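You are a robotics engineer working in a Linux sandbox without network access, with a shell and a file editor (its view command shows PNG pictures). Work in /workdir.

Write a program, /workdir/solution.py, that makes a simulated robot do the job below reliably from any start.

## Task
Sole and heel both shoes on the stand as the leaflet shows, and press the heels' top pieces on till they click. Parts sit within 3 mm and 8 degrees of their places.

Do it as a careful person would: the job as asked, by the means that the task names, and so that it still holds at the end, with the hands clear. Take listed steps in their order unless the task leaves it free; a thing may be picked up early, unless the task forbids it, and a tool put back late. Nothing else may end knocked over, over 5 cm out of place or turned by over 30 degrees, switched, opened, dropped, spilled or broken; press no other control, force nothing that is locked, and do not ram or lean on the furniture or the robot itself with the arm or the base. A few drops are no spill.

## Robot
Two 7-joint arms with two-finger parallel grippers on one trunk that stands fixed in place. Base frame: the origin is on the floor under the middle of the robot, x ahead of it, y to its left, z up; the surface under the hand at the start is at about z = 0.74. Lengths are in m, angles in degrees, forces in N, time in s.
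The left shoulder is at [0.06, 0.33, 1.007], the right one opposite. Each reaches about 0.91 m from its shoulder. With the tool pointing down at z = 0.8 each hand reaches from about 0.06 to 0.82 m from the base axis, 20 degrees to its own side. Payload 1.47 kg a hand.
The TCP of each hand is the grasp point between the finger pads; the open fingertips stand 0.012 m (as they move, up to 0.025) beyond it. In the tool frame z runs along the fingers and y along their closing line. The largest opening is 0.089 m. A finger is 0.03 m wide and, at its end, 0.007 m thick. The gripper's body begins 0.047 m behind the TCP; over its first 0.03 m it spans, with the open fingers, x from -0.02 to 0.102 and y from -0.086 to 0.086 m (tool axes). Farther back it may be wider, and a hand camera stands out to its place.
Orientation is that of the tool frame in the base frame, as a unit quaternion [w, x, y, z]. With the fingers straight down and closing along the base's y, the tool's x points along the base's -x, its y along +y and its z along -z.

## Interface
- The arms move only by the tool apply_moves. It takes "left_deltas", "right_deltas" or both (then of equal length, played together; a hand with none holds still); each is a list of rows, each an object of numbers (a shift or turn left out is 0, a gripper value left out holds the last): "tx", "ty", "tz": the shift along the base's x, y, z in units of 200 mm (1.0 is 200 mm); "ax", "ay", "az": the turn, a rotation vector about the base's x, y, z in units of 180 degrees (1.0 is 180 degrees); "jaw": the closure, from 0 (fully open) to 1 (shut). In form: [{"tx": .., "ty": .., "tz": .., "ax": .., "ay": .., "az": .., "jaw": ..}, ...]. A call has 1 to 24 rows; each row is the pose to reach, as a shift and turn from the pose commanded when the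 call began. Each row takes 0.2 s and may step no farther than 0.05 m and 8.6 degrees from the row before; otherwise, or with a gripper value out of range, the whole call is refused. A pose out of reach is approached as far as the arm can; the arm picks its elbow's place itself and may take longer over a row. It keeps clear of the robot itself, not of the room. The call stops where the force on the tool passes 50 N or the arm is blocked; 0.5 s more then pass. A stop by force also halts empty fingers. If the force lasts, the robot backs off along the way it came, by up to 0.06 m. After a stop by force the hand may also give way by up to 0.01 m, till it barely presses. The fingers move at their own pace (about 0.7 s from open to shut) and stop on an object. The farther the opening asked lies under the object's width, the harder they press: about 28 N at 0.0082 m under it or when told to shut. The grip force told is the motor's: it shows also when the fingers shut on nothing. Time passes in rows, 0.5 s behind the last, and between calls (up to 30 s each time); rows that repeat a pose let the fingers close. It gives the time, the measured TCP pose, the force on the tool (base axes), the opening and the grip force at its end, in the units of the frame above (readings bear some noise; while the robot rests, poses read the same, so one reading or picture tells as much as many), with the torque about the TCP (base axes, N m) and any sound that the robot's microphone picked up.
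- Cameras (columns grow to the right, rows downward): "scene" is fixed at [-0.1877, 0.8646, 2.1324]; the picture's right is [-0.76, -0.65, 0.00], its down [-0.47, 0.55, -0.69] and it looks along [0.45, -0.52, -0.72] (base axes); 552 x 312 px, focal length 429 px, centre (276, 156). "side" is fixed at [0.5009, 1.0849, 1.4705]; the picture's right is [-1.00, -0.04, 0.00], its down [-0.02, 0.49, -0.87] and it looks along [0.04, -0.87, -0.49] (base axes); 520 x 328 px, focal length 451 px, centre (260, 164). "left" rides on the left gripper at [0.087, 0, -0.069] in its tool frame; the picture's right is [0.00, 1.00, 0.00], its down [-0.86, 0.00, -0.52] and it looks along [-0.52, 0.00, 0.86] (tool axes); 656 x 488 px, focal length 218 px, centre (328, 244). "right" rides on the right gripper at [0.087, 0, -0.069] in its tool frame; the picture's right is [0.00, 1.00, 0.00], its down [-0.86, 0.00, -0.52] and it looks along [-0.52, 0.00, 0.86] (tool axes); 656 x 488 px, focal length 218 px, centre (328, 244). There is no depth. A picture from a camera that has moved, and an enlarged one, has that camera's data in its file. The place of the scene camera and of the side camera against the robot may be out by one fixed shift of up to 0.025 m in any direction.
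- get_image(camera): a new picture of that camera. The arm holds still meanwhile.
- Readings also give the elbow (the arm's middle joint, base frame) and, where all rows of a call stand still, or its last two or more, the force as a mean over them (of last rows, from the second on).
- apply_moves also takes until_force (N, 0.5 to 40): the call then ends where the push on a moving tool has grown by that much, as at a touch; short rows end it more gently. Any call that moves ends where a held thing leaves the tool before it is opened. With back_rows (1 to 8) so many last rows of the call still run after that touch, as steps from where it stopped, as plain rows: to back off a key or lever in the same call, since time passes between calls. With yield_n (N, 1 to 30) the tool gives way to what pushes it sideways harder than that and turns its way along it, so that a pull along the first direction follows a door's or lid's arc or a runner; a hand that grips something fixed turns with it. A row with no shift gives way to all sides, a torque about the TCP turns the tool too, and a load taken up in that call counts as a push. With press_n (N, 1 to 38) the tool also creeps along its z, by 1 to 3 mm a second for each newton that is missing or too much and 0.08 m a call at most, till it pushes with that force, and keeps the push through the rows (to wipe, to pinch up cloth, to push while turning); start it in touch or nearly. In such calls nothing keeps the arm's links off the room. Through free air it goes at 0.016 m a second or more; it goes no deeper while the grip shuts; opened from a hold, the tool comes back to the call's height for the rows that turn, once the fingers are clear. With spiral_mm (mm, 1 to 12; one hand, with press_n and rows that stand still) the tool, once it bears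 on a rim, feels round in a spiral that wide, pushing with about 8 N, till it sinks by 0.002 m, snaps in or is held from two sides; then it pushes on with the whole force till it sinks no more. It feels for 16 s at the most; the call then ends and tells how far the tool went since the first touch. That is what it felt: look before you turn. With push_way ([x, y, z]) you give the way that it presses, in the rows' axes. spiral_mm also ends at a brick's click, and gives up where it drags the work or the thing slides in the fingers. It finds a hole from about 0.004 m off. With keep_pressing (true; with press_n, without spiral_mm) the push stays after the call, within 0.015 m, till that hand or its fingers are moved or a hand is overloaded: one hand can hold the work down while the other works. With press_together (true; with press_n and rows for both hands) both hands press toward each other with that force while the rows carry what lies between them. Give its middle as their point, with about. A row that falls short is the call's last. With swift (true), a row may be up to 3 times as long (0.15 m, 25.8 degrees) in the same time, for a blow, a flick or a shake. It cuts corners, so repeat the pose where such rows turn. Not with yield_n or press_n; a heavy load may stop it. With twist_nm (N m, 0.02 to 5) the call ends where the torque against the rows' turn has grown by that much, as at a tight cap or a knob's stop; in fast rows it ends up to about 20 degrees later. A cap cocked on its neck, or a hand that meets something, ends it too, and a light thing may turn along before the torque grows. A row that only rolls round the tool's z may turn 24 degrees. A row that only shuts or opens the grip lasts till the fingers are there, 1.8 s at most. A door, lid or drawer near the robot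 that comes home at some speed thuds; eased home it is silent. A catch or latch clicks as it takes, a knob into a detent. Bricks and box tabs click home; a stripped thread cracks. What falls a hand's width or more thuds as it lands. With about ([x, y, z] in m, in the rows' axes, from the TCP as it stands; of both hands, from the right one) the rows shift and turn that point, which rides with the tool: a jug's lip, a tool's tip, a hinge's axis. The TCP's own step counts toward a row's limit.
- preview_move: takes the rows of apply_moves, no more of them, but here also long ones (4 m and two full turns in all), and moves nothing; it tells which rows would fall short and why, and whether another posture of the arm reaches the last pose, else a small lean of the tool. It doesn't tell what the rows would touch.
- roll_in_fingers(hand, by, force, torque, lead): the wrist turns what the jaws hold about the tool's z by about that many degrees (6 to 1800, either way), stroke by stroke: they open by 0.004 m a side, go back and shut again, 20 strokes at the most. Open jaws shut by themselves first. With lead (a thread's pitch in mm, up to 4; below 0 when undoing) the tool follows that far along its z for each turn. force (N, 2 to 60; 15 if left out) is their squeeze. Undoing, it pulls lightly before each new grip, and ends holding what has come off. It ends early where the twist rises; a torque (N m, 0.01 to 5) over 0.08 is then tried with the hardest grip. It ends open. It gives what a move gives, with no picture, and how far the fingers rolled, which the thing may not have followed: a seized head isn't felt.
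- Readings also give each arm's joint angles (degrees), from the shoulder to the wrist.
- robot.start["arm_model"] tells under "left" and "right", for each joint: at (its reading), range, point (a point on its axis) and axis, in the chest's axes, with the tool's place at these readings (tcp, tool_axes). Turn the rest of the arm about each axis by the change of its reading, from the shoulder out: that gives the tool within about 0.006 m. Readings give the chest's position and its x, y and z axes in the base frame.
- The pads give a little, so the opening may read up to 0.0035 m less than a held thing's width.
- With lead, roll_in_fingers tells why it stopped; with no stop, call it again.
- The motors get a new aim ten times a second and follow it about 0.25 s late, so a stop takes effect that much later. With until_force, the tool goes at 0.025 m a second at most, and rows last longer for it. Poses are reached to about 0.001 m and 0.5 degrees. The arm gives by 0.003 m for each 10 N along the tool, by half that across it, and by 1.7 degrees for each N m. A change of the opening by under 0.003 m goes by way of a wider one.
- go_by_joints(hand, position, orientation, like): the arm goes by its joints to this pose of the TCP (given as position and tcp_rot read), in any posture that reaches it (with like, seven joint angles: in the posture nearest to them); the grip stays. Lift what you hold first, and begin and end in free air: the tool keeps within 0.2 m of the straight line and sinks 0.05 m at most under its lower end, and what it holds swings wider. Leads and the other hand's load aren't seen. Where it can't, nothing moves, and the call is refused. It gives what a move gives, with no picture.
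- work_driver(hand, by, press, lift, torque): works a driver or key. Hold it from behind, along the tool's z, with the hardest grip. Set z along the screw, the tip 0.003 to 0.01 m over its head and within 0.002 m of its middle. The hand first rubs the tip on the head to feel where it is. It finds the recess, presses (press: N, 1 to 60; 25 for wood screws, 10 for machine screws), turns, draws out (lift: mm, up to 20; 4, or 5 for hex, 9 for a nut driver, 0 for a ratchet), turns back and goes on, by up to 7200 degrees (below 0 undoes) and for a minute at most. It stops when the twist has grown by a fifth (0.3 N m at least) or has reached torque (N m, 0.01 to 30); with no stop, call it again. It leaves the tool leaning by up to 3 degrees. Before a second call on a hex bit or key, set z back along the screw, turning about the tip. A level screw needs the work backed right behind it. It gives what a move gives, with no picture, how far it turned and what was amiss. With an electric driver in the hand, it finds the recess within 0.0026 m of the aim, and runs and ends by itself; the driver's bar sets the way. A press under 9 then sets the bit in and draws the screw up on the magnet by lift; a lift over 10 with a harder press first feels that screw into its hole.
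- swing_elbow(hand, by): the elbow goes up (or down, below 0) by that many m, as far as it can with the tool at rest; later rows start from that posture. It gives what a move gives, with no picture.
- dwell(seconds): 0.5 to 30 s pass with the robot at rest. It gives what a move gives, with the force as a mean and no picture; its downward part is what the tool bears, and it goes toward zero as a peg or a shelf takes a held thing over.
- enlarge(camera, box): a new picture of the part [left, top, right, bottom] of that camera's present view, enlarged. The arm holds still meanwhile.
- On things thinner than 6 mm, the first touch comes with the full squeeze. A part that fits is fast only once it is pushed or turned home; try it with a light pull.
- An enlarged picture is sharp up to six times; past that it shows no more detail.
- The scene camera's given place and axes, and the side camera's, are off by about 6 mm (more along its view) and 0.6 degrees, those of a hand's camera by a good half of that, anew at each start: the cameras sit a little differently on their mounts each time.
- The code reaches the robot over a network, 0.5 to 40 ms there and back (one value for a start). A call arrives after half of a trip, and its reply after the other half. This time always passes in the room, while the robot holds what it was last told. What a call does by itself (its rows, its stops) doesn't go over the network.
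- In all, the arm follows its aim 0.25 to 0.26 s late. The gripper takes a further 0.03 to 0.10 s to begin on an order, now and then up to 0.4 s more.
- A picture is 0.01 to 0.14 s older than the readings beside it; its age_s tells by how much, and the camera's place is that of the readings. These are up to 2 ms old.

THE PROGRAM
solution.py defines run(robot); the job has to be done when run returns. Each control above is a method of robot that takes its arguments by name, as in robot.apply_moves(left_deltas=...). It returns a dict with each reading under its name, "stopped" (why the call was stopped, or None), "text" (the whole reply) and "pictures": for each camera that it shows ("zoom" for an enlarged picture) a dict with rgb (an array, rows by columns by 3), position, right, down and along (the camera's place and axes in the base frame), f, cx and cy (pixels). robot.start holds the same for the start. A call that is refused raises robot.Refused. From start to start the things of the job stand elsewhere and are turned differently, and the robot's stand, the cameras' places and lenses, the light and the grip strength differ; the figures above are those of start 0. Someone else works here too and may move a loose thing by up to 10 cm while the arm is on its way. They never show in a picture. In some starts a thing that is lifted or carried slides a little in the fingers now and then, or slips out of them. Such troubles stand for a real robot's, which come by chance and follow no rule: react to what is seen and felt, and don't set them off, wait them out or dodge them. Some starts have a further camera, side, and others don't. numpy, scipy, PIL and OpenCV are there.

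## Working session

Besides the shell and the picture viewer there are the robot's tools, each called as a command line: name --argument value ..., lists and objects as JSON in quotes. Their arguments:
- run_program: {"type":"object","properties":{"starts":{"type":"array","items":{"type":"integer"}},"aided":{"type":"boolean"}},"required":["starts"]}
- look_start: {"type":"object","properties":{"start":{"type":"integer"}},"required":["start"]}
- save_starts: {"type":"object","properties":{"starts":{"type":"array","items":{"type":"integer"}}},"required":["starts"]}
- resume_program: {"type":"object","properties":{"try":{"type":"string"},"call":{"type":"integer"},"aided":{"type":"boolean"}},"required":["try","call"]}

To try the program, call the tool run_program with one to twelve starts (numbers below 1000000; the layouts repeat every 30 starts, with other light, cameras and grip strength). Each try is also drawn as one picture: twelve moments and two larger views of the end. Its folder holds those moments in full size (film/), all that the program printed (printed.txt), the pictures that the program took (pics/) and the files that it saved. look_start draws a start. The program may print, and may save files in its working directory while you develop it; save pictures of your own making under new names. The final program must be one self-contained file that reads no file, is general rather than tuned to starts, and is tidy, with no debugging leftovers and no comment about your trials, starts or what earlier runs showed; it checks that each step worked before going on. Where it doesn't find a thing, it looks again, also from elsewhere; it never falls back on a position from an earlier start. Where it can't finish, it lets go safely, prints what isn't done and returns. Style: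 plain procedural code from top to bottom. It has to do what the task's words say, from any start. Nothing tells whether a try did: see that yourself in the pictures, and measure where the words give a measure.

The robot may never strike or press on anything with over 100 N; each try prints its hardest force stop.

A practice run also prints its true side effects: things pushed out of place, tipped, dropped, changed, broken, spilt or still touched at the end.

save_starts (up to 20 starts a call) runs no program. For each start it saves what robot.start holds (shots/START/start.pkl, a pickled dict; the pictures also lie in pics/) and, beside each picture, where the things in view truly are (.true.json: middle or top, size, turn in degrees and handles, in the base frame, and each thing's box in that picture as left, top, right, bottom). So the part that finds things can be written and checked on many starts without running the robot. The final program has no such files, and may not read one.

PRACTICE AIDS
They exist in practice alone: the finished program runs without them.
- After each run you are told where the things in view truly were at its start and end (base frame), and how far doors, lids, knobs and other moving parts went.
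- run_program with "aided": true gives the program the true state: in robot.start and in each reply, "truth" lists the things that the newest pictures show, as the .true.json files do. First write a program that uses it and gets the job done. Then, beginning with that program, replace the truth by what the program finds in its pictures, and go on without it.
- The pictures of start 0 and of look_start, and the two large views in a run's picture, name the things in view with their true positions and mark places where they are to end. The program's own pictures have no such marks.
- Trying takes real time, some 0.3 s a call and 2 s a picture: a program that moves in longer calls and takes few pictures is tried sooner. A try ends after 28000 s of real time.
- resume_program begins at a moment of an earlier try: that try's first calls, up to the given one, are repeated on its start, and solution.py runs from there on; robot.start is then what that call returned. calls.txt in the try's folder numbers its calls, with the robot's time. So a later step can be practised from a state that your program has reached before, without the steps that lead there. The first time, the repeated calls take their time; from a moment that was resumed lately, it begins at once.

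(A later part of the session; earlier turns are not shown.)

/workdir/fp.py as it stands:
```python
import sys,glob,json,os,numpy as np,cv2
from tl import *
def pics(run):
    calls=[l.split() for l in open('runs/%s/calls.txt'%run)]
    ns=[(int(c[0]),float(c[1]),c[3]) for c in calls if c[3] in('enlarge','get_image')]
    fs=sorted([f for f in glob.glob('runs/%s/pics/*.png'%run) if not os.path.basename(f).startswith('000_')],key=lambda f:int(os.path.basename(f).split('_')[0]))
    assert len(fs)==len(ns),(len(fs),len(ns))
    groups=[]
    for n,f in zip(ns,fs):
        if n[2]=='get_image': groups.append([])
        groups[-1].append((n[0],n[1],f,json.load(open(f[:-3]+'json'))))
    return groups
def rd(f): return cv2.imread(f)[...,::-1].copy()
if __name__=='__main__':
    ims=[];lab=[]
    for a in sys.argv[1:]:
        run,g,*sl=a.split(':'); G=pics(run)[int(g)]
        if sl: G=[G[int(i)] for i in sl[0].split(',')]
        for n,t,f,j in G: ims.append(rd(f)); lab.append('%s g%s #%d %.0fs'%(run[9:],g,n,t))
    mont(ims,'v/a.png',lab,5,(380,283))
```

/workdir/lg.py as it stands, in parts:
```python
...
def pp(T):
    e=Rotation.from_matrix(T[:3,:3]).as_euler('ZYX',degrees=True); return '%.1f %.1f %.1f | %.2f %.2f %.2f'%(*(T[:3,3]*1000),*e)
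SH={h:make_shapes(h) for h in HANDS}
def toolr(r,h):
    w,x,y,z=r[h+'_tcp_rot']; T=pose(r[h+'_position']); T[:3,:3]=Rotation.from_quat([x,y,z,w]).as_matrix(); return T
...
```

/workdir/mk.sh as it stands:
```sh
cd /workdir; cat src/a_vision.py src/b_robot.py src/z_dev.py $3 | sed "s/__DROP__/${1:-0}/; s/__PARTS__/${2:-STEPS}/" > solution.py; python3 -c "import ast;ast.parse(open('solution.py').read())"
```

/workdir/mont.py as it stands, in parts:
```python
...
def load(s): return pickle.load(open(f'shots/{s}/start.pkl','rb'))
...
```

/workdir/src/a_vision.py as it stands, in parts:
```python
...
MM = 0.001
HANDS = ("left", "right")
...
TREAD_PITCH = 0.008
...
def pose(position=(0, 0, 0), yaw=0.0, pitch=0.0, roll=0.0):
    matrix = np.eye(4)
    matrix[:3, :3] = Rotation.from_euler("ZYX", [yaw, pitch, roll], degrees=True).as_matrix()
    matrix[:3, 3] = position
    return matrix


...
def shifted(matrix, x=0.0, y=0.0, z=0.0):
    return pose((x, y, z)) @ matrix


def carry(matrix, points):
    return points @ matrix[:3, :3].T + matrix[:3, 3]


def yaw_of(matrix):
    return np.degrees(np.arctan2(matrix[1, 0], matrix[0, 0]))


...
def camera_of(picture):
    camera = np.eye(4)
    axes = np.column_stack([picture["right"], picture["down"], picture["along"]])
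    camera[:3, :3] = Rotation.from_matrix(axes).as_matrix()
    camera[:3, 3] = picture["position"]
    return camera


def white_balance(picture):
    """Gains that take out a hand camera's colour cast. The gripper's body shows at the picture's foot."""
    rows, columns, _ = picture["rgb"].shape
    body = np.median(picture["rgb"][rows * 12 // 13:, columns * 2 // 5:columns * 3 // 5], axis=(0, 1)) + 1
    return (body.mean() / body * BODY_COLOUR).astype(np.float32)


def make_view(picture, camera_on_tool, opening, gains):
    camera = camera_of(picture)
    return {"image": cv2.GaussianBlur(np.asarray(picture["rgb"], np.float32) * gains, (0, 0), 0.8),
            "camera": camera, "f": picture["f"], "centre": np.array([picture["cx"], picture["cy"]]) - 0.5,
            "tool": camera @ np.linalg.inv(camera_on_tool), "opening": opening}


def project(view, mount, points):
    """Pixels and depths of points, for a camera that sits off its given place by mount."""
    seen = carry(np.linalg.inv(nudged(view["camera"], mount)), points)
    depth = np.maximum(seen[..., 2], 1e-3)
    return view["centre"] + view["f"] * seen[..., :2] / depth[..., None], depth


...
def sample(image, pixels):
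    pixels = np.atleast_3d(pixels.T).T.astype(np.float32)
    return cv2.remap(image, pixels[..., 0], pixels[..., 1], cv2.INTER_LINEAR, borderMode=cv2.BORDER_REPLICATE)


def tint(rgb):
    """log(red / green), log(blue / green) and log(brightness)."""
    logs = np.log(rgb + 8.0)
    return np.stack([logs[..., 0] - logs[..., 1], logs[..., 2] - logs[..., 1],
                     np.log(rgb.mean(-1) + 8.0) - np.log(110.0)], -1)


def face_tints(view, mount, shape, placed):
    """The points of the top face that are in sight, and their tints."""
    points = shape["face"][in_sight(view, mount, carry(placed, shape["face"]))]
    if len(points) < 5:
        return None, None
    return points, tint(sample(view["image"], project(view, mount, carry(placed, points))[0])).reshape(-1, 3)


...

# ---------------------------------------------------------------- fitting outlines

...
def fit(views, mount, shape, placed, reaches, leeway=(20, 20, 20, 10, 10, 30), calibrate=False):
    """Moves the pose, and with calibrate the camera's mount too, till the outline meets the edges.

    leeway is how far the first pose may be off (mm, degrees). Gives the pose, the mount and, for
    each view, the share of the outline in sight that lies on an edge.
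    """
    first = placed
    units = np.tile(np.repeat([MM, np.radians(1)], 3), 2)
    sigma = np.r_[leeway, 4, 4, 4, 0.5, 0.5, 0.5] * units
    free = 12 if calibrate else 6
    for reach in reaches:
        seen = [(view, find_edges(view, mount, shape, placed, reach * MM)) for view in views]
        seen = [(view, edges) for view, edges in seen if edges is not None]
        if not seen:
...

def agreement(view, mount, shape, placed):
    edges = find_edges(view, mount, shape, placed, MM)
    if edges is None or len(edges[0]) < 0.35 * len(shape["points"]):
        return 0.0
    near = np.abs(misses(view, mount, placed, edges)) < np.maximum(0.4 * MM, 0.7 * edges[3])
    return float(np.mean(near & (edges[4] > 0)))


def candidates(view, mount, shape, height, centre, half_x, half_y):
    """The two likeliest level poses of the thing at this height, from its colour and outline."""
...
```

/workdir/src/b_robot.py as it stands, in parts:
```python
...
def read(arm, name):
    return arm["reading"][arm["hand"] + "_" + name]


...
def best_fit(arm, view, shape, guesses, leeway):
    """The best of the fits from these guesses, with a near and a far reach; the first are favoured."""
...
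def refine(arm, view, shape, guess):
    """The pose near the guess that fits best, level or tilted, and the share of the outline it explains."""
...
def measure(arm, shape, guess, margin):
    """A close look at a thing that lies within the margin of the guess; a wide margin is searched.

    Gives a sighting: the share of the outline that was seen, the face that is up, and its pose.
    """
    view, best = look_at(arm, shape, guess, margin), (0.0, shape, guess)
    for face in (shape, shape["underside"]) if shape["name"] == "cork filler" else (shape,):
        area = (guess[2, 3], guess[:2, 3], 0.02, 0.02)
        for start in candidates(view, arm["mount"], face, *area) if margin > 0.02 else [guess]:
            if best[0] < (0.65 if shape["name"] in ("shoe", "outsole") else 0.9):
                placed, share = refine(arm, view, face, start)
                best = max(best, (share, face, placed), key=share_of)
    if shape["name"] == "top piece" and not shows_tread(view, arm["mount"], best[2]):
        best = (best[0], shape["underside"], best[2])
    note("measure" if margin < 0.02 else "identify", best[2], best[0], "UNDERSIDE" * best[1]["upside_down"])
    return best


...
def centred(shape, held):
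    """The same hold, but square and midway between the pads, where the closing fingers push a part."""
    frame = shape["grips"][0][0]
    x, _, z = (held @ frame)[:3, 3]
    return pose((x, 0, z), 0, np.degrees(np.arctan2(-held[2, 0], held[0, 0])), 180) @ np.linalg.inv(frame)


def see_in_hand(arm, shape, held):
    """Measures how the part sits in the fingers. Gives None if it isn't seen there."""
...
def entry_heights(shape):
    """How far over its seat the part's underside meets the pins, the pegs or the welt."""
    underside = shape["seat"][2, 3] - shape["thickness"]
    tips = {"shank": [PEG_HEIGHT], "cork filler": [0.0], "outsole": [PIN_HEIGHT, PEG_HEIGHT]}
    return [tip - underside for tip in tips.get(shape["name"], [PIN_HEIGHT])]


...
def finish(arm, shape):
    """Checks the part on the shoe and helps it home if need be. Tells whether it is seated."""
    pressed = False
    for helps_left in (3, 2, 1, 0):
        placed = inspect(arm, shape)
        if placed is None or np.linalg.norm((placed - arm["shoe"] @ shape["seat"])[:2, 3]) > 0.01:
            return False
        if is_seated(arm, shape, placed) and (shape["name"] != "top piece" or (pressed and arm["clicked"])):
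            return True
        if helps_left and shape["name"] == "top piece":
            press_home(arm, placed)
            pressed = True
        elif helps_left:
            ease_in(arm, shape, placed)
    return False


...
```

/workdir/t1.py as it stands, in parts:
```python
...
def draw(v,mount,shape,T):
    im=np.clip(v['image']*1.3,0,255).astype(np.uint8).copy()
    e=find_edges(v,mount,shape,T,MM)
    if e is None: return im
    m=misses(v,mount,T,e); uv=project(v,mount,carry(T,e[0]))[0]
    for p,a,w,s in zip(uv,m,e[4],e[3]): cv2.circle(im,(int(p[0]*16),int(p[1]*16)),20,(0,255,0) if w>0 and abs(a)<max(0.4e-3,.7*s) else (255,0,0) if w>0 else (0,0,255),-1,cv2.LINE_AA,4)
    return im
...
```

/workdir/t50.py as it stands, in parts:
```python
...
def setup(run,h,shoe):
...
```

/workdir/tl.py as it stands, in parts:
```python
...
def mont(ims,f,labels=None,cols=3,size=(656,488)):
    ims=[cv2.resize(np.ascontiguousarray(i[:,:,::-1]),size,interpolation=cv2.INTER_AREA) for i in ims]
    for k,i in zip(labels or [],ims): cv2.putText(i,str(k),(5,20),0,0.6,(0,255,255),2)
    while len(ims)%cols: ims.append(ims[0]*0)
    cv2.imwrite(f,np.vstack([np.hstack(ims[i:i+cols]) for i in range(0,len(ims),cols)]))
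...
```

```bash
cd /workdir; cp solution.py src/final_run038.py.bak; cp src/a_vision.py src/a_vision_v7.py.bak; cp src/b_robot.py src/b_robot_v7.py.bak
cat > t56.py <<'E'
import t50
from t50 import *
ims=[];lab=[]
def crop(im,v,m,shape,T):
    uv=project(v,m,carry(T,shape['rim']))[0]; c=uv.mean(0); r=np.ptp(uv,axis=0).max()*0.75
    return cv2.getRectSubPix(im,(int(2*r),int(2*r)),tuple(map(float,c)))
h='right'; shape=SH[h]['top piece']
for run,shoe,gs in (('038_start1032',(0.54,-0.045,0.871),[(27,1),(34,-1)]),('038_start1033',(0.54,-0.045,0.871),[(19,1)]),('038_start1035',(0.59,-0.045,0.871),[(30,1)])):
    G,view,P,m=setup(run,h,shoe); arm={'mount':m}
    for g,i in gs:
        v0=view(G[g][0],0.089)
        c=candidates(v0,m,shape,0.761,(shoe[0]+0.03,shoe[1]-0.25),0.38,0.35)
        v=view(G[g][i],0.089); cs=candidates(v,m,shape,c[0][2,3],c[0][:2,3],0.02,0.02)
        print(run,G[g][i][0],'coarse',pp(c[0]))
        for s in cs:
            T,sh=refine(arm,v,shape,s); print('   ',pp(s),'->',pp(T),round(sh,2),np.round(np.median(face_tints(v,m,shape,T)[1],0),2))
            if s is cs[0]: ims.append(crop(draw(v,m,shape,T,2.0),v,m,shape,T)); lab.append('%d %.2f'%(G[g][i][0],sh))
over=shifted(P@shape['seat'],z=entry_heights(shape)[0]+0.015)
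for e in G[17][4:6]:
    v=view(e,0.05); tool=v['tool']; held=np.linalg.inv(tool)@over
    t50.tool_of=lambda a:tool; t50.look_at=lambda *a:v; t50.read=lambda *a:0
    r=t50.see_in_hand(arm,shape,held); s=agreement(v,m,shape,tool@r); print(e[0],pp(held),'->',pp(r),s)
    ims.append(crop(draw(v,m,shape,tool@r,3.0),v,m,shape,tool@r)); lab.append('%d %.2f'%(e[0],s))
mont(ims,'v/a.png',lab,3,(560,560))
E
python3 t56.py
```

```text
shoe 539.3 -44.8 871.0 | -0.08 0.01 0.01 [-0.95 -1.29 -4.07] [-0.03 -0.17  0.03] [0.84 0.8  0.87 0.73 0.72 0.7 ]
038_start1032 660 coarse 357.7 -15.5 761.0 | -96.00 0.00 0.00
    355.3 -14.9 761.0 | -102.00 0.00 0.00 -> 347.0 -15.9 749.8 | -96.12 0.00 0.00 0.64 [ 0.07 -0.08 -0.9 ]
    355.3 -17.9 761.0 | 6.00 0.00 0.00 -> 370.0 -14.7 788.8 | -3.76 -15.23 -1.86 0.69 [ 0.07 -0.08 -0.91]
038_start1032 698 coarse 357.7 -20.0 761.0 | -102.00 0.00 0.00
    352.3 -16.4 761.0 | -96.00 0.00 0.00 -> 348.1 -16.6 750.1 | -97.44 3.91 -5.97 1.0 [ 0.07 -0.08 -0.85]
    355.3 -13.4 761.0 | -6.00 0.00 0.00 -> 354.4 -13.4 771.0 | -2.43 -20.79 -4.16 0.65 [ 0.07 -0.08 -0.83]
shoe 540.1 -44.5 871.0 | -0.02 0.01 -0.00 [-1.41  1.61 -0.55] [0.14 0.35 0.42] [0.78 0.73 0.94 0.79 0.65 0.66]
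038_start1033 544 coarse 371.2 -355.3 761.0 | -18.00 0.00 0.00
    371.7 -354.7 761.0 | -12.00 0.00 0.00 -> 372.5 -357.8 762.9 | -13.94 -0.46 -0.80 0.73 [ 0.07 -0.08 -0.68]
    368.7 -360.7 761.0 | -102.00 0.00 0.00 -> 368.7 -361.4 762.2 | -107.35 7.11 -7.96 0.69 [ 0.07 -0.08 -0.69]
shoe 590.2 -44.3 871.0 | 0.04 0.00 -0.00 [-1.54 -2.68  2.41] [-0.07  0.01  0.31] [0.78 0.68 0.9  0.87 0.73 0.73]
038_start1035 626 coarse 407.7 -2.1 761.0 | 0.00 0.00 0.00
    408.3 -4.5 761.0 | 0.00 0.00 0.00 -> 397.9 -2.2 744.7 | -0.31 -4.90 -1.18 0.71 [ 0.06 -0.07 -0.73]
    405.3 -4.5 761.0 | 90.00 0.00 0.00 -> 408.0 -3.7 763.9 | 93.69 9.02 13.65 0.49 [ 0.05 -0.06 -0.72]
535 0.0 1.3 14.5 | 0.03 0.19 179.88 -> 0.7 1.4 13.0 | -0.30 0.37 -178.25 0.9320388349514563
539 0.0 1.3 13.0 | -0.06 0.37 -178.22 -> 0.7 1.4 13.0 | -0.28 0.38 -178.26 0.883495145631068
```

View /workdir/v/a.png

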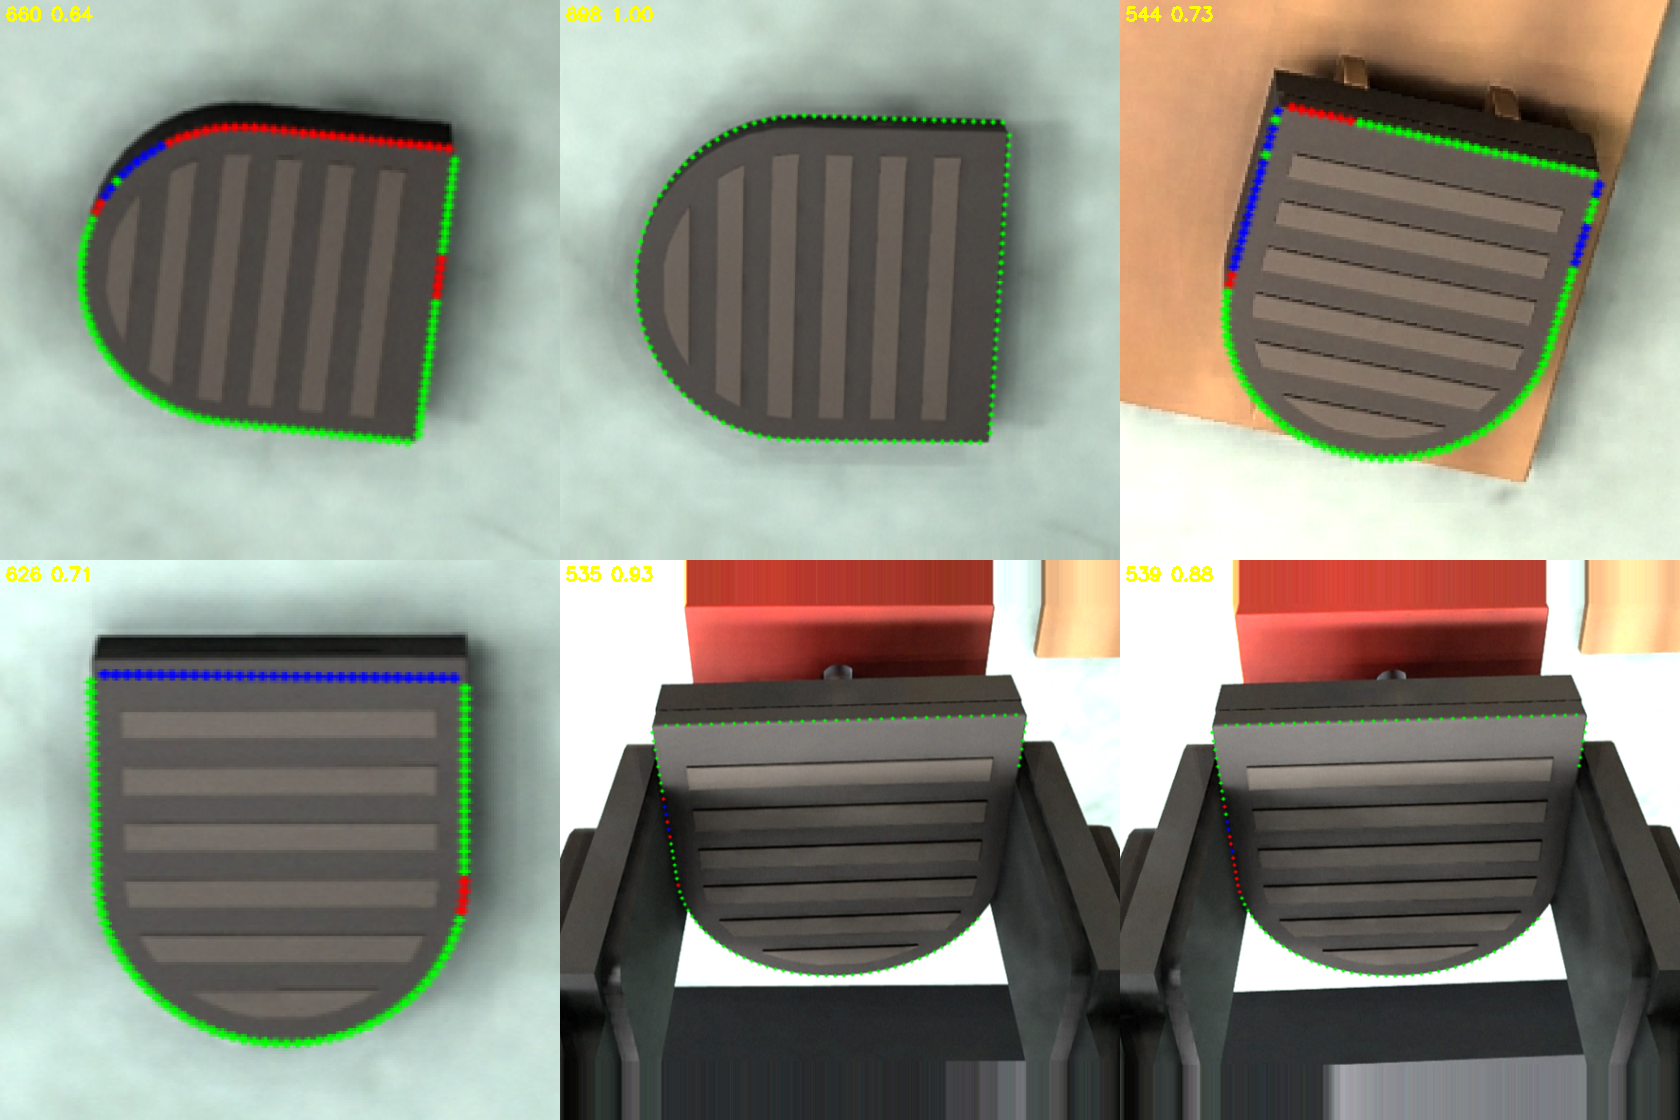

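```bash
cd /workdir; cat > t57.py <<'E'
# builds v/top.pkl: top-piece pictures with reference poses
import glob,os,re
from t50 import *
from multiprocessing import Pool
def setup2(run,h):
    st=pickle.load(open('shots/%s/start.pkl'%run.split('start')[1],'rb'))
    cam=np.linalg.inv(toolr(st,h))@camera_of(st['pictures'][h]); gains=white_balance(st['pictures'][h])
    G=pics(run); mine=[g for g in G if g[0][2].endswith('_%s.png'%h)]
    def view(e,w):
        p=dict(e[3]); p['rgb']=rd(e[2]); return make_view(p,cam,w,gains)
    vs=[view(e,0.089) for e in [g for g in mine if len(g)>=8][0][-6:]]
    t=vs[2]['tool']
    P,m,s=fit(vs,np.zeros(6),SH[h]['shoe'],pose((t[0,3]+0.02,t[1,3],0.871)),(8,8,8,5,3,2,1,1,.7),(20,20,0.01,.03,.03,30),calibrate=True)
    return mine,view,P,m,cam,gains,s
def one(run):
    cv2.setNumThreads(1); out=[]
    for h in HANDS:
        mine,view,P,m,cam,gains,s=setup2(run,h); arm={'mount':m}; shape=SH[h]['top piece']; seat=P@shape['seat']
        if sorted(s)[1]<0.55: print('bad',run,h,s); continue
        g=mine[-1]; far=[e for e in g[1:] if np.allclose(e[3]['position'],g[0][3]['position'],atol=2e-3)]; rest=g[1+len(far):]
        v=view(rest[1],0.062); t=v['tool']@pose((0,0,0.02)); t=shifted(t,z=-0.012)@pose((0,0,0.0133))
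        T,sh=refine(arm,v,shape,pose(t[:3,3],yaw_of(t)))
        def add(kind,e,w,T,sh): out.append(dict(run=run,h=h,kind=kind,e=e,w=w,T=T,sh=sh,m=m,cam=cam,gains=gains))
        add('far',far[-1],0.089,T,sh); add('mid',rest[0],0.062,T,sh); add('near',rest[1],0.062,T,sh)
        for e in rest[2:-2]:
            v=view(e,0.05); 
            if v['tool'][2,3]>0.972: continue
            add('hand',e,0.05,*best_fit(arm,v,shape,[v['tool']@centred(shape,np.linalg.inv(v['tool'])@shifted(seat,z=0.02))],(8,5,4,3,3,8)))
        for e in rest[-2:]: add('seat',e,0.089,*refine(arm,view(e,0.089),shape,seat))
    return out
if __name__=='__main__':
    runs=[os.path.basename(d) for d in sorted(glob.glob('runs/03[568]_*'))]
    D=sum(Pool(2).map(one,runs),[]); pickle.dump(D,open('v/top.pkl','wb'))
    for k in ('near','hand','seat'):
        a=[d['sh'] for d in D if d['kind']==k]; print(k,len(a),np.round(np.percentile(a,[0,5,25,50]),2))
E
time OMP_NUM_THREADS=1 python3 t57.py
cat > t58.py <<'E'
from t50 import *
D=pickle.load(open('v/top.pkl','rb'))
def vw(d):
    p=dict(d['e'][3]); p['rgb']=rd(d['e'][2]); v=make_view(p,d['cam'],d['w'],d['gains']); v['rgb']=p['rgb']; return v
def stripes(view,mount,placed):
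    points = np.mgrid[-20:20:0.5, -10:11:20, 0:1].reshape(3, -1).T * MM
    b = tint(sample(view["image"], project(view, mount, carry(placed, points))[0]))[..., 2].ravel()
    return np.mean((b - b.mean()) * np.exp(2j * np.pi * points[:, 0] / TREAD_PITCH))
if __name__=='__main__':
  for k in ('far','mid','near','hand','seat'):
    c=np.array([stripes(vw(d),d['m'],d['T']) for d in D if d['kind']==k and d['sh']>0.9])
    mean=np.angle(c.mean())
    print(k,len(c),'amp',np.round(np.percentile(abs(c),[0,5,50,100]),3),'peak x mm',round(mean/2/np.pi*8,2),'spread',np.round(np.percentile(np.angle(c/np.exp(1j*mean))/2/np.pi*8,[0,5,95,100]),2))
E
python3 t58.py
```

```text
multiprocessing.pool.RemoteTraceback: 
"""
Traceback (most recent call last):
  File "/workdir/t57.py", line 24, in one
    add('far',far[-1],0.089,T,sh); add('mid',rest[0],0.062,T,sh); add('near',rest[1],0.062,T,sh)
              ~~~^^^^
IndexError: list index out of range
"""

The above exception was the direct cause of the following exception:

Traceback (most recent call last):
  File "/workdir/t57.py", line 33, in <module>
    D=sum(Pool(2).map(one,runs),[]); pickle.dump(D,open('v/top.pkl','wb'))
          ~~~~~~~~~~~^^^^^^^^^^
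IndexError: list index out of range

real	0m24.459s
user	0m37.097s
sys	0m1.562s
Traceback (most recent call last):
  File "/workdir/t58.py", line 2, in <module>
    D=pickle.load(open('v/top.pkl','rb'))
                  ~~~~^^^^^^^^^^^^^^^^^^
FileNotFoundError: [Errno 2] No such file or directory: 'v/top.pkl'
```

```bash
cd /workdir; sed -i "s/        add('far',far\[-1\],0.089,T,sh); add('mid'/        far and add('far',far[-1],0.089,T,sh); add('mid'/" t57.py; sed -i "s/rest=g\[1+len(far):\]/far=far or g[1:2]; rest=g[1+len(far):]/" t57.py; OMP_NUM_THREADS=1 python3 t57.py 2>&1 | tail -5; python3 t58.py
```

```text
near 64 [1. 1. 1. 1.]
hand 74 [0.94 0.98 0.99 1.  ]
seat 128 [1. 1. 1. 1.]
far 64 amp [0.061 0.062 0.065 0.079] peak x mm -0.33 spread [-1.71 -0.69  0.57  0.82]
mid 64 amp [0.064 0.066 0.071 0.078] peak x mm -0.47 spread [-0.38 -0.3   0.33  0.65]
near 64 amp [0.064 0.068 0.074 0.091] peak x mm -1.09 spread [-0.31 -0.21  0.24  0.33]
hand 74 amp [0.065 0.068 0.077 0.094] peak x mm -1.6 spread [-0.26 -0.18  0.18  0.26]
seat 128 amp [0.066 0.067 0.07  0.075] peak x mm -0.73 spread [-0.17 -0.12  0.15  0.27]
```

```bash
cd /workdir; cat > t59.py <<'E'
from t58 import *
V=[(d,vw(d)) for d in D[::2]]
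for z in (0.6,0.8,1.0,1.2):
    print(z,[ (k,round(np.angle(np.mean([stripes(v,d['m'],d['T']@pose((0,0,z*MM))) for d,v in V if d['kind']==k]))/2/np.pi*8,2).item()) for k in ('far','mid','near','hand','seat')])
E
python3 t59.py; grep -n "shows_tread\|TREAD\|underside" src/a_vision.py src/b_robot.py
```

```text
0.6 [('far', -0.21), ('mid', -0.11), ('near', -0.63), ('hand', -0.91), ('seat', -0.38)]
0.8 [('far', -0.13), ('mid', -0.01), ('near', -0.35), ('hand', -0.65), ('seat', -0.15)]
1.0 [('far', -0.05), ('mid', 0.08), ('near', -0.3), ('hand', -0.48), ('seat', -0.06)]
1.2 [('far', 0.03), ('mid', 0.2), ('near', -0.21), ('hand', -0.2), ('seat', -0.03)]
src/a_vision.py:33:TREAD_PITCH = 0.008
src/a_vision.py:198:        shapes[row[0]]["underside"] = dict(mirrored, upside_down=True)
src/a_vision.py:282:def shows_tread(view, mount, placed):
src/a_vision.py:283:    """Whether the top piece shows the stripes of its tread rather than its plain underside."""
src/a_vision.py:286:    return abs(np.mean((brightness - brightness.mean()) * np.exp(2j * np.pi * points[:, 0] / TREAD_PITCH))) > 0.035
src/b_robot.py:292:    for face in (shape, shape["underside"]) if shape["name"] == "cork filler" else (shape,):
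src/b_robot.py:298:    if shape["name"] == "top piece" and not shows_tread(view, arm["mount"], best[2]):
src/b_robot.py:299:        best = (best[0], shape["underside"], best[2])
src/b_robot.py:551:    """How far over its seat the part's underside meets the pins, the pegs or the welt."""
src/b_robot.py:552:    underside = shape["seat"][2, 3] - shape["thickness"]
src/b_robot.py:554:    return [tip - underside for tip in tips.get(shape["name"], [PIN_HEIGHT])]
```

```bash
cd /workdir; python3 - <<'E'
def edit(path, pairs):
    s=open(path).read()
    for a,b in pairs:
        assert s.count(a)==1,(a,s.count(a))
        s=s.replace(a,b)
    open(path,'w').write(s)
edit('src/a_vision.py',[
('TREAD_PITCH = 0.008','TREAD_PITCH, TREAD_HEIGHT = 0.008, 0.0012'),
('''def shows_tread(view, mount, placed):
    """Whether the top piece shows the stripes of its tread rather than its plain underside."""
    points = np.mgrid[-20:20:0.5, -10:11:20, 0:1].reshape(3, -1).T * MM
''','''def tread_seen(view, mount, placed):
    """The top piece's stripes as a complex number: 1 or more if they show in their places, 0 if none do."""
    points = np.mgrid[-20:20:0.5, -10:11:20, 0:1].reshape(3, -1).T * MM + (0, 0, TREAD_HEIGHT)
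'''),
('''    return abs(np.mean((brightness - brightness.mean()) * np.exp(2j * np.pi * points[:, 0] / TREAD_PITCH))) > 0.035
''','''    return np.mean((brightness - brightness.mean()) * np.exp(2j * np.pi * points[:, 0] / TREAD_PITCH)) / 0.055
'''),
('''def agreement(view, mount, shape, placed):
''','''def agreement(view, mount, shape, placed):
    """The share of the outline in sight that lies on an edge. On the top piece the tread counts too."""
'''),
('''    return float(np.mean(near & (edges[4] > 0)))
''','''    share = float(np.mean(near & (edges[4] > 0)))
    if shape["name"] != "top piece":
        return share
    tread = tread_seen(view, mount, placed)
    return share * (abs(tread) < 0.6) if shape["upside_down"] else 0.7 * share + 0.3 * min(tread.real, 1)
'''),
('''    leeway is how far the first pose may be off (mm, degrees). Gives the pose, the mount and, for
    each view, the share of the outline in sight that lies on an edge.
''','''    leeway is how far the first pose may be off (mm, degrees). Gives the pose, the mount and the
    agreement with each view.
''')])
edit('src/b_robot.py',[
('if shape["name"] == "cork filler" else (shape,):','if "underside" in shape else (shape,):'),
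('''    if shape["name"] == "top piece" and not shows_tread(view, arm["mount"], best[2]):
        best = (best[0], shape["underside"], best[2])
''','')])
E
cat > t60.py <<'E'
from t58 import *
from multiprocessing import Pool
def mod(a,b):
    ns={}; exec(open(a).read()+open(b).read(),ns); ns['note']=lambda *a:None; ns['read']=lambda *a:0; return ns
MODS=[mod('src/a_vision_v7.py.bak','src/b_robot_v7.py.bak'),mod('src/a_vision.py','src/b_robot.py')]
def one(i):
    cv2.setNumThreads(1)
    d=D[i]; v=vw(d); rng=np.random.default_rng(i); shape=SH[d['h']]['top piece']; arm={'mount':d['m']}; T=d['T']; out=[]
    for j in range({'hand':8,'seat':2}.get(d['kind'],3)):
        u=rng.uniform(-1,1,6); row=[]
        for ns in MODS:
            ns['look_at']=lambda *a:v; ns['tool_of']=lambda a:v['tool']; t=time.process_time(); under=False
            if d['kind']=='hand':
                g=T@pose(u[:3]*((3,2,1.5) if j<4 else (9,2,4))*MM,*u[3:]*((2,2,2) if j<4 else (3,10,3)))
                r=ns['see_in_hand'](arm,shape,np.linalg.inv(v['tool'])@g); p,s=(T,0) if r is None else (v['tool']@r,1)
            elif d['kind']=='far':
                ray=T[:3,3]-v['camera'][:3,3]
                s,f,p=ns['measure'](arm,shape,shifted(T,*(ray/ray[2]*u[2]*0.012+np.r_[u[:2]*0.003,0])),0.025); under=f['upside_down']
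            else:
                s,f,p=ns['measure'](arm,shape,T@pose(u[:3]*(6 if d['kind']=='mid' else 3)*MM,u[3]*5),0.012); under=f['upside_down']
            e=np.linalg.norm(carry(p,shape['rim'])-carry(T,shape['rim']),axis=1).max()*1e3
            row.append((e,s,under,time.process_time()-t))
        out.append(row)
    return d['kind'],np.array(out)
if __name__=='__main__':
  R=Pool(2).map(one,range(len(D)))
  for k,lim,acc in (('far',12,0.72),('mid',2.5,0.6),('near',2,0.6),('hand',1.5,0.6),('seat',2,0.6)):
    a=np.vstack([r[1] for r in R if r[0]==k])
    print(k,len(a),'old/new: wrong accepted',((a[...,0]>lim)&(a[...,1]>acc)).sum(0),'rejected',(a[...,1]<=acc).sum(0),'underside',a[...,2].sum(0),'cpu',np.round(a[...,3].mean(0),2),np.round(a[...,3].max(0),1))
E
time OMP_NUM_THREADS=1 python3 t60.py
```

```text
far 192 old/new: wrong accepted [2 2] rejected [6 7] underside [2. 2.] cpu [0.37 0.69] [0.8 1.5]
mid 192 old/new: wrong accepted [38 39] rejected [3 2] underside [19. 25.] cpu [0.13 0.22] [0.4 0.9]
near 192 old/new: wrong accepted [5 4] rejected [0 0] underside [0. 2.] cpu [0.04 0.05] [0.2 0.7]
hand 592 old/new: wrong accepted [102   7] rejected [0 1] underside [0. 0.] cpu [0.11 0.17] [0.9 1. ]
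seat 256 old/new: wrong accepted [14 12] rejected [0 0] underside [0. 6.] cpu [0.05 0.07] [0.3 0.9]
real	4m13.715s
user	8m11.056s
sys	0m0.909s
```

```bash
cd /workdir; python3 - <<'E'
def edit(path, pairs):
    s=open(path).read()
    for a,b in pairs:
        assert s.count(a)==1,(a,s.count(a))
        s=s.replace(a,b)
    open(path,'w').write(s)
s=open('src/a_vision.py').read()
old=s[s.index('def tread_seen('):s.index('# ---------------------------------------------------------------- fitting outlines')]
edit('src/a_vision.py',[(old,'''def tread_patch(view, mount, placed):
    """A 1 mm grid over the middle of the top piece: its x, and the log(brightness) there."""
    x, y = np.mgrid[-20:20, -12:13] * MM
    points = carry(placed, np.dstack([x, y, np.full(x.shape, TREAD_HEIGHT)]))
    return x, tint(sample(view["image"], project(view, mount, points)[0]))[..., 2]


def tread_match(view, mount, placed):
    """1 if the stripes of the tread show in their places, 0 if none show, below 0 if they are displaced."""
    x, patch = tread_patch(view, mount, placed)
    return min(np.mean((patch - patch.mean()) * np.cos(2 * np.pi * x / TREAD_PITCH)) / 0.055, 1)


def tread_contrast(view, mount, placed):
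    """How strongly stripes show on the top piece, whichever way they run. Its underside has none."""
    _, patch = tread_patch(view, mount, placed)
    return max(np.median(np.abs(rows[4:-4] - (rows[:-8] + rows[8:]) / 2)) for rows in (patch, patch.T))


'''),
('''    tread = tread_seen(view, mount, placed)
    return share * (abs(tread) < 0.6) if shape["upside_down"] else 0.7 * share + 0.3 * min(tread.real, 1)
''','''    if shape["upside_down"]:
        return share if tread_contrast(view, mount, placed) < 0.06 else 0.0
    return 0.7 * share + 0.3 * tread_match(view, mount, placed)
''')])
edit('src/b_robot.py',[
('''        area = (guess[2, 3], guess[:2, 3], 0.02, 0.02)
        for start in candidates(view, arm["mount"], face, *area) if margin > 0.02 else [guess]:
            if best[0] < (0.65 if shape["name"] in ("shoe", "outsole") else 0.9):
                placed, share = refine(arm, view, face, start)
''','''        likely = [guess] if margin < 0.02 else []
        if not likely or shape["name"] == "top piece":
            likely += candidates(view, arm["mount"], face, guess[2, 3], guess[:2, 3], 0.02, 0.02)
        for rough in likely:
            if best[0] < (0.65 if shape["name"] in ("shoe", "outsole") else 0.9):
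                placed, share = refine(arm, view, face, rough)
'''),
('''    """A close look at a thing that lies within the margin of the guess; a wide margin is searched.

''','''    """A close look at a thing that lies within the margin of the guess.

    A wide margin is searched, as is any margin round the top piece, whose tread has many edges.
''')])
E
cat > t61.py <<'E'
from t58 import *
from t57 import setup2
import t50
rng=np.random.default_rng(0); a=[];b=[]
for d in D[::2]:
    v=vw(d); a.append(tread_contrast(v,d['m'],d['T']))
    for j in range(6):
        u=rng.uniform(-1,1,6); ray=d['T'][:3,3]-v['camera'][:3,3]
        b.append(tread_contrast(v,d['m'],shifted(d['T'],*(ray*u[2]*0.2))@pose((u[0]*0.005,u[1]*0.005,0),u[3]*180,u[4]*15,u[5]*15)))
print('face up, right fit',np.round(np.percentile(a,[0,5,50]),3),'wrong fits',np.round(np.percentile(b,[0,1,5,50]),3))
mine,view,P,m,cam,gains,s=setup2('038_start1032','right'); G=pics('038_start1032'); shape=SH['right']['top piece']; arm={'mount':m}
def chain(G,g,opens=(0.089,0.062,0.062)):
    T=candidates(view(G[g][0],0.089),m,shape,0.761,(0.57,-0.29),0.38,0.35)[0]
    for e,w,mg in zip(G[g][1:4],opens,(0.025,0.015,0.008)):
        v=view(e,w); t50.look_at=lambda *a:v; s,f,T=t50.measure(arm,shape,T,mg); print(g,e[0],round(s,2),f['upside_down'],pp(T),round(tread_contrast(v,m,T),3))
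for g in (25,26,27,35): chain(G,g)
mine,view,P,m,cam,gains,s=setup2('038_start1035','right'); chain(pics('038_start1035'),30)
mine,view,P,m,cam,gains,s=setup2('038_start1033','right'); chain(pics('038_start1033'),19)
E
python3 t61.py; sed -i 's/^  for k,lim,acc/  pickle.dump(R,open("v\/r60.pkl","wb"))\n  for k,lim,acc/' t60.py; time OMP_NUM_THREADS=1 python3 t60.py
```

```text
face up, right fit [0.182 0.191 0.211] wrong fits [0.107 0.118 0.133 0.201]
25 615 0.85 True 539.1 -116.2 758.7 | -8.96 0.38 8.96 0.014
25 619 0.98 True 539.2 -116.8 759.5 | -8.53 1.26 7.90 0.014
25 621 0.97 True 539.2 -116.9 759.3 | -8.50 1.29 7.87 0.014
26 638 0.99 True 347.2 -3.6 748.6 | 90.34 0.00 -0.00 0.014
26 643 1.0 True 348.4 -4.4 749.7 | 90.32 -0.01 -0.00 0.018
26 645 1.0 True 348.4 -4.2 749.7 | 90.31 -0.01 -0.00 0.026
27 660 0.74 False 346.9 -15.9 749.8 | -96.10 0.00 0.00 0.209
35 702 0.93 False 346.6 -16.0 750.0 | -96.29 0.46 0.57 0.205
35 707 1.0 False 346.7 -16.0 749.0 | -95.99 -0.01 -0.00 0.198
35 709 1.0 False 346.7 -15.8 749.1 | -95.99 -0.02 -0.00 0.186
30 626 0.72 False 402.5 -2.6 757.7 | -0.08 -0.00 0.00 0.193
19 544 0.83 False 374.9 -355.8 766.0 | -13.72 -0.22 -0.30 0.218
far 192 old/new: wrong accepted [2 0] rejected [6 8] underside [2. 0.] cpu [0.38 0.71] [0.8 1.6]
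mid 192 old/new: wrong accepted [38  0] rejected [3 0] underside [19.  0.] cpu [0.14 0.18] [0.5 0.6]
near 192 old/new: wrong accepted [5 0] rejected [0 0] underside [0. 0.] cpu [0.04 0.08] [0.2 0.5]
hand 592 old/new: wrong accepted [102   7] rejected [0 1] underside [0. 0.] cpu [0.11 0.17] [1.  1.1]
seat 256 old/new: wrong accepted [14  0] rejected [0 0] underside [0. 0.] cpu [0.04 0.09] [0.2 0.6]
real	4m17.026s
user	8m19.723s
sys	0m0.809s
```

```bash
cd /workdir; python3 - <<'E'
def edit(path, pairs):
    s=open(path).read()
    for a,b in pairs:
        assert s.count(a)==1,(a,s.count(a))
        s=s.replace(a,b)
    open(path,'w').write(s)
edit('src/b_robot.py',[('''    pressed = False
''','''    pressed, slack = False, 0.003 if shape["name"] == "top piece" else 0.01
'''),('''shape["seat"])[:2, 3]) > 0.01:''','''shape["seat"])[:2, 3]) > slack:''')])
import pickle,numpy as np
R=pickle.load(open('v/r60.pkl','rb')); D=pickle.load(open('v/top.pkl','rb'))
for d,(k,a) in zip(D,R):
    if k=='far' and (a[:,1,1]<=0.72).any(): print(d['run'],d['h'],'err',np.round(a[:,:,0].T).tolist(),'score',np.round(a[:,:,1].T,2).tolist())
E
grep -h "=====\|check" runs/035_*/notes.txt | awk '/=====/{p=$5; next} p=="top"{gsub(/[\[\],]/," "); d=sqrt($4*$4+$5*$5); if(d>m)m=d} END{print "max top piece offset at check",m}'
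```

```text
035_start82 right err [[2.0, 2.0, 2.0], [3.0, 3.0, 4.0]] score [[0.71, 0.73, 0.73], [0.72, 0.71, 0.72]]
036_start1021 right err [[7.0, 7.0, 7.0], [2.0, 3.0, 2.0]] score [[0.84, 0.84, 0.84], [0.87, 0.7, 0.87]]
036_start1029 right err [[5.0, 5.0, 1.0], [2.0, 2.0, 1.0]] score [[0.73, 0.73, 0.85], [0.72, 0.72, 0.89]]
038_start1030 left err [[1.0, 3.0, 3.0], [1.0, 2.0, 2.0]] score [[0.85, 0.69, 0.7], [0.9, 0.71, 0.71]]
038_start1033 right err [[2.0, 2.0, 1.0], [2.0, 2.0, 1.0]] score [[0.56, 0.56, 0.8], [0.69, 0.69, 0.86]]
max top piece offset at check 0.629365
```

```bash
cd /workdir; sh mk.sh 5 '("top piece",)'
```

```text
(no output)
```

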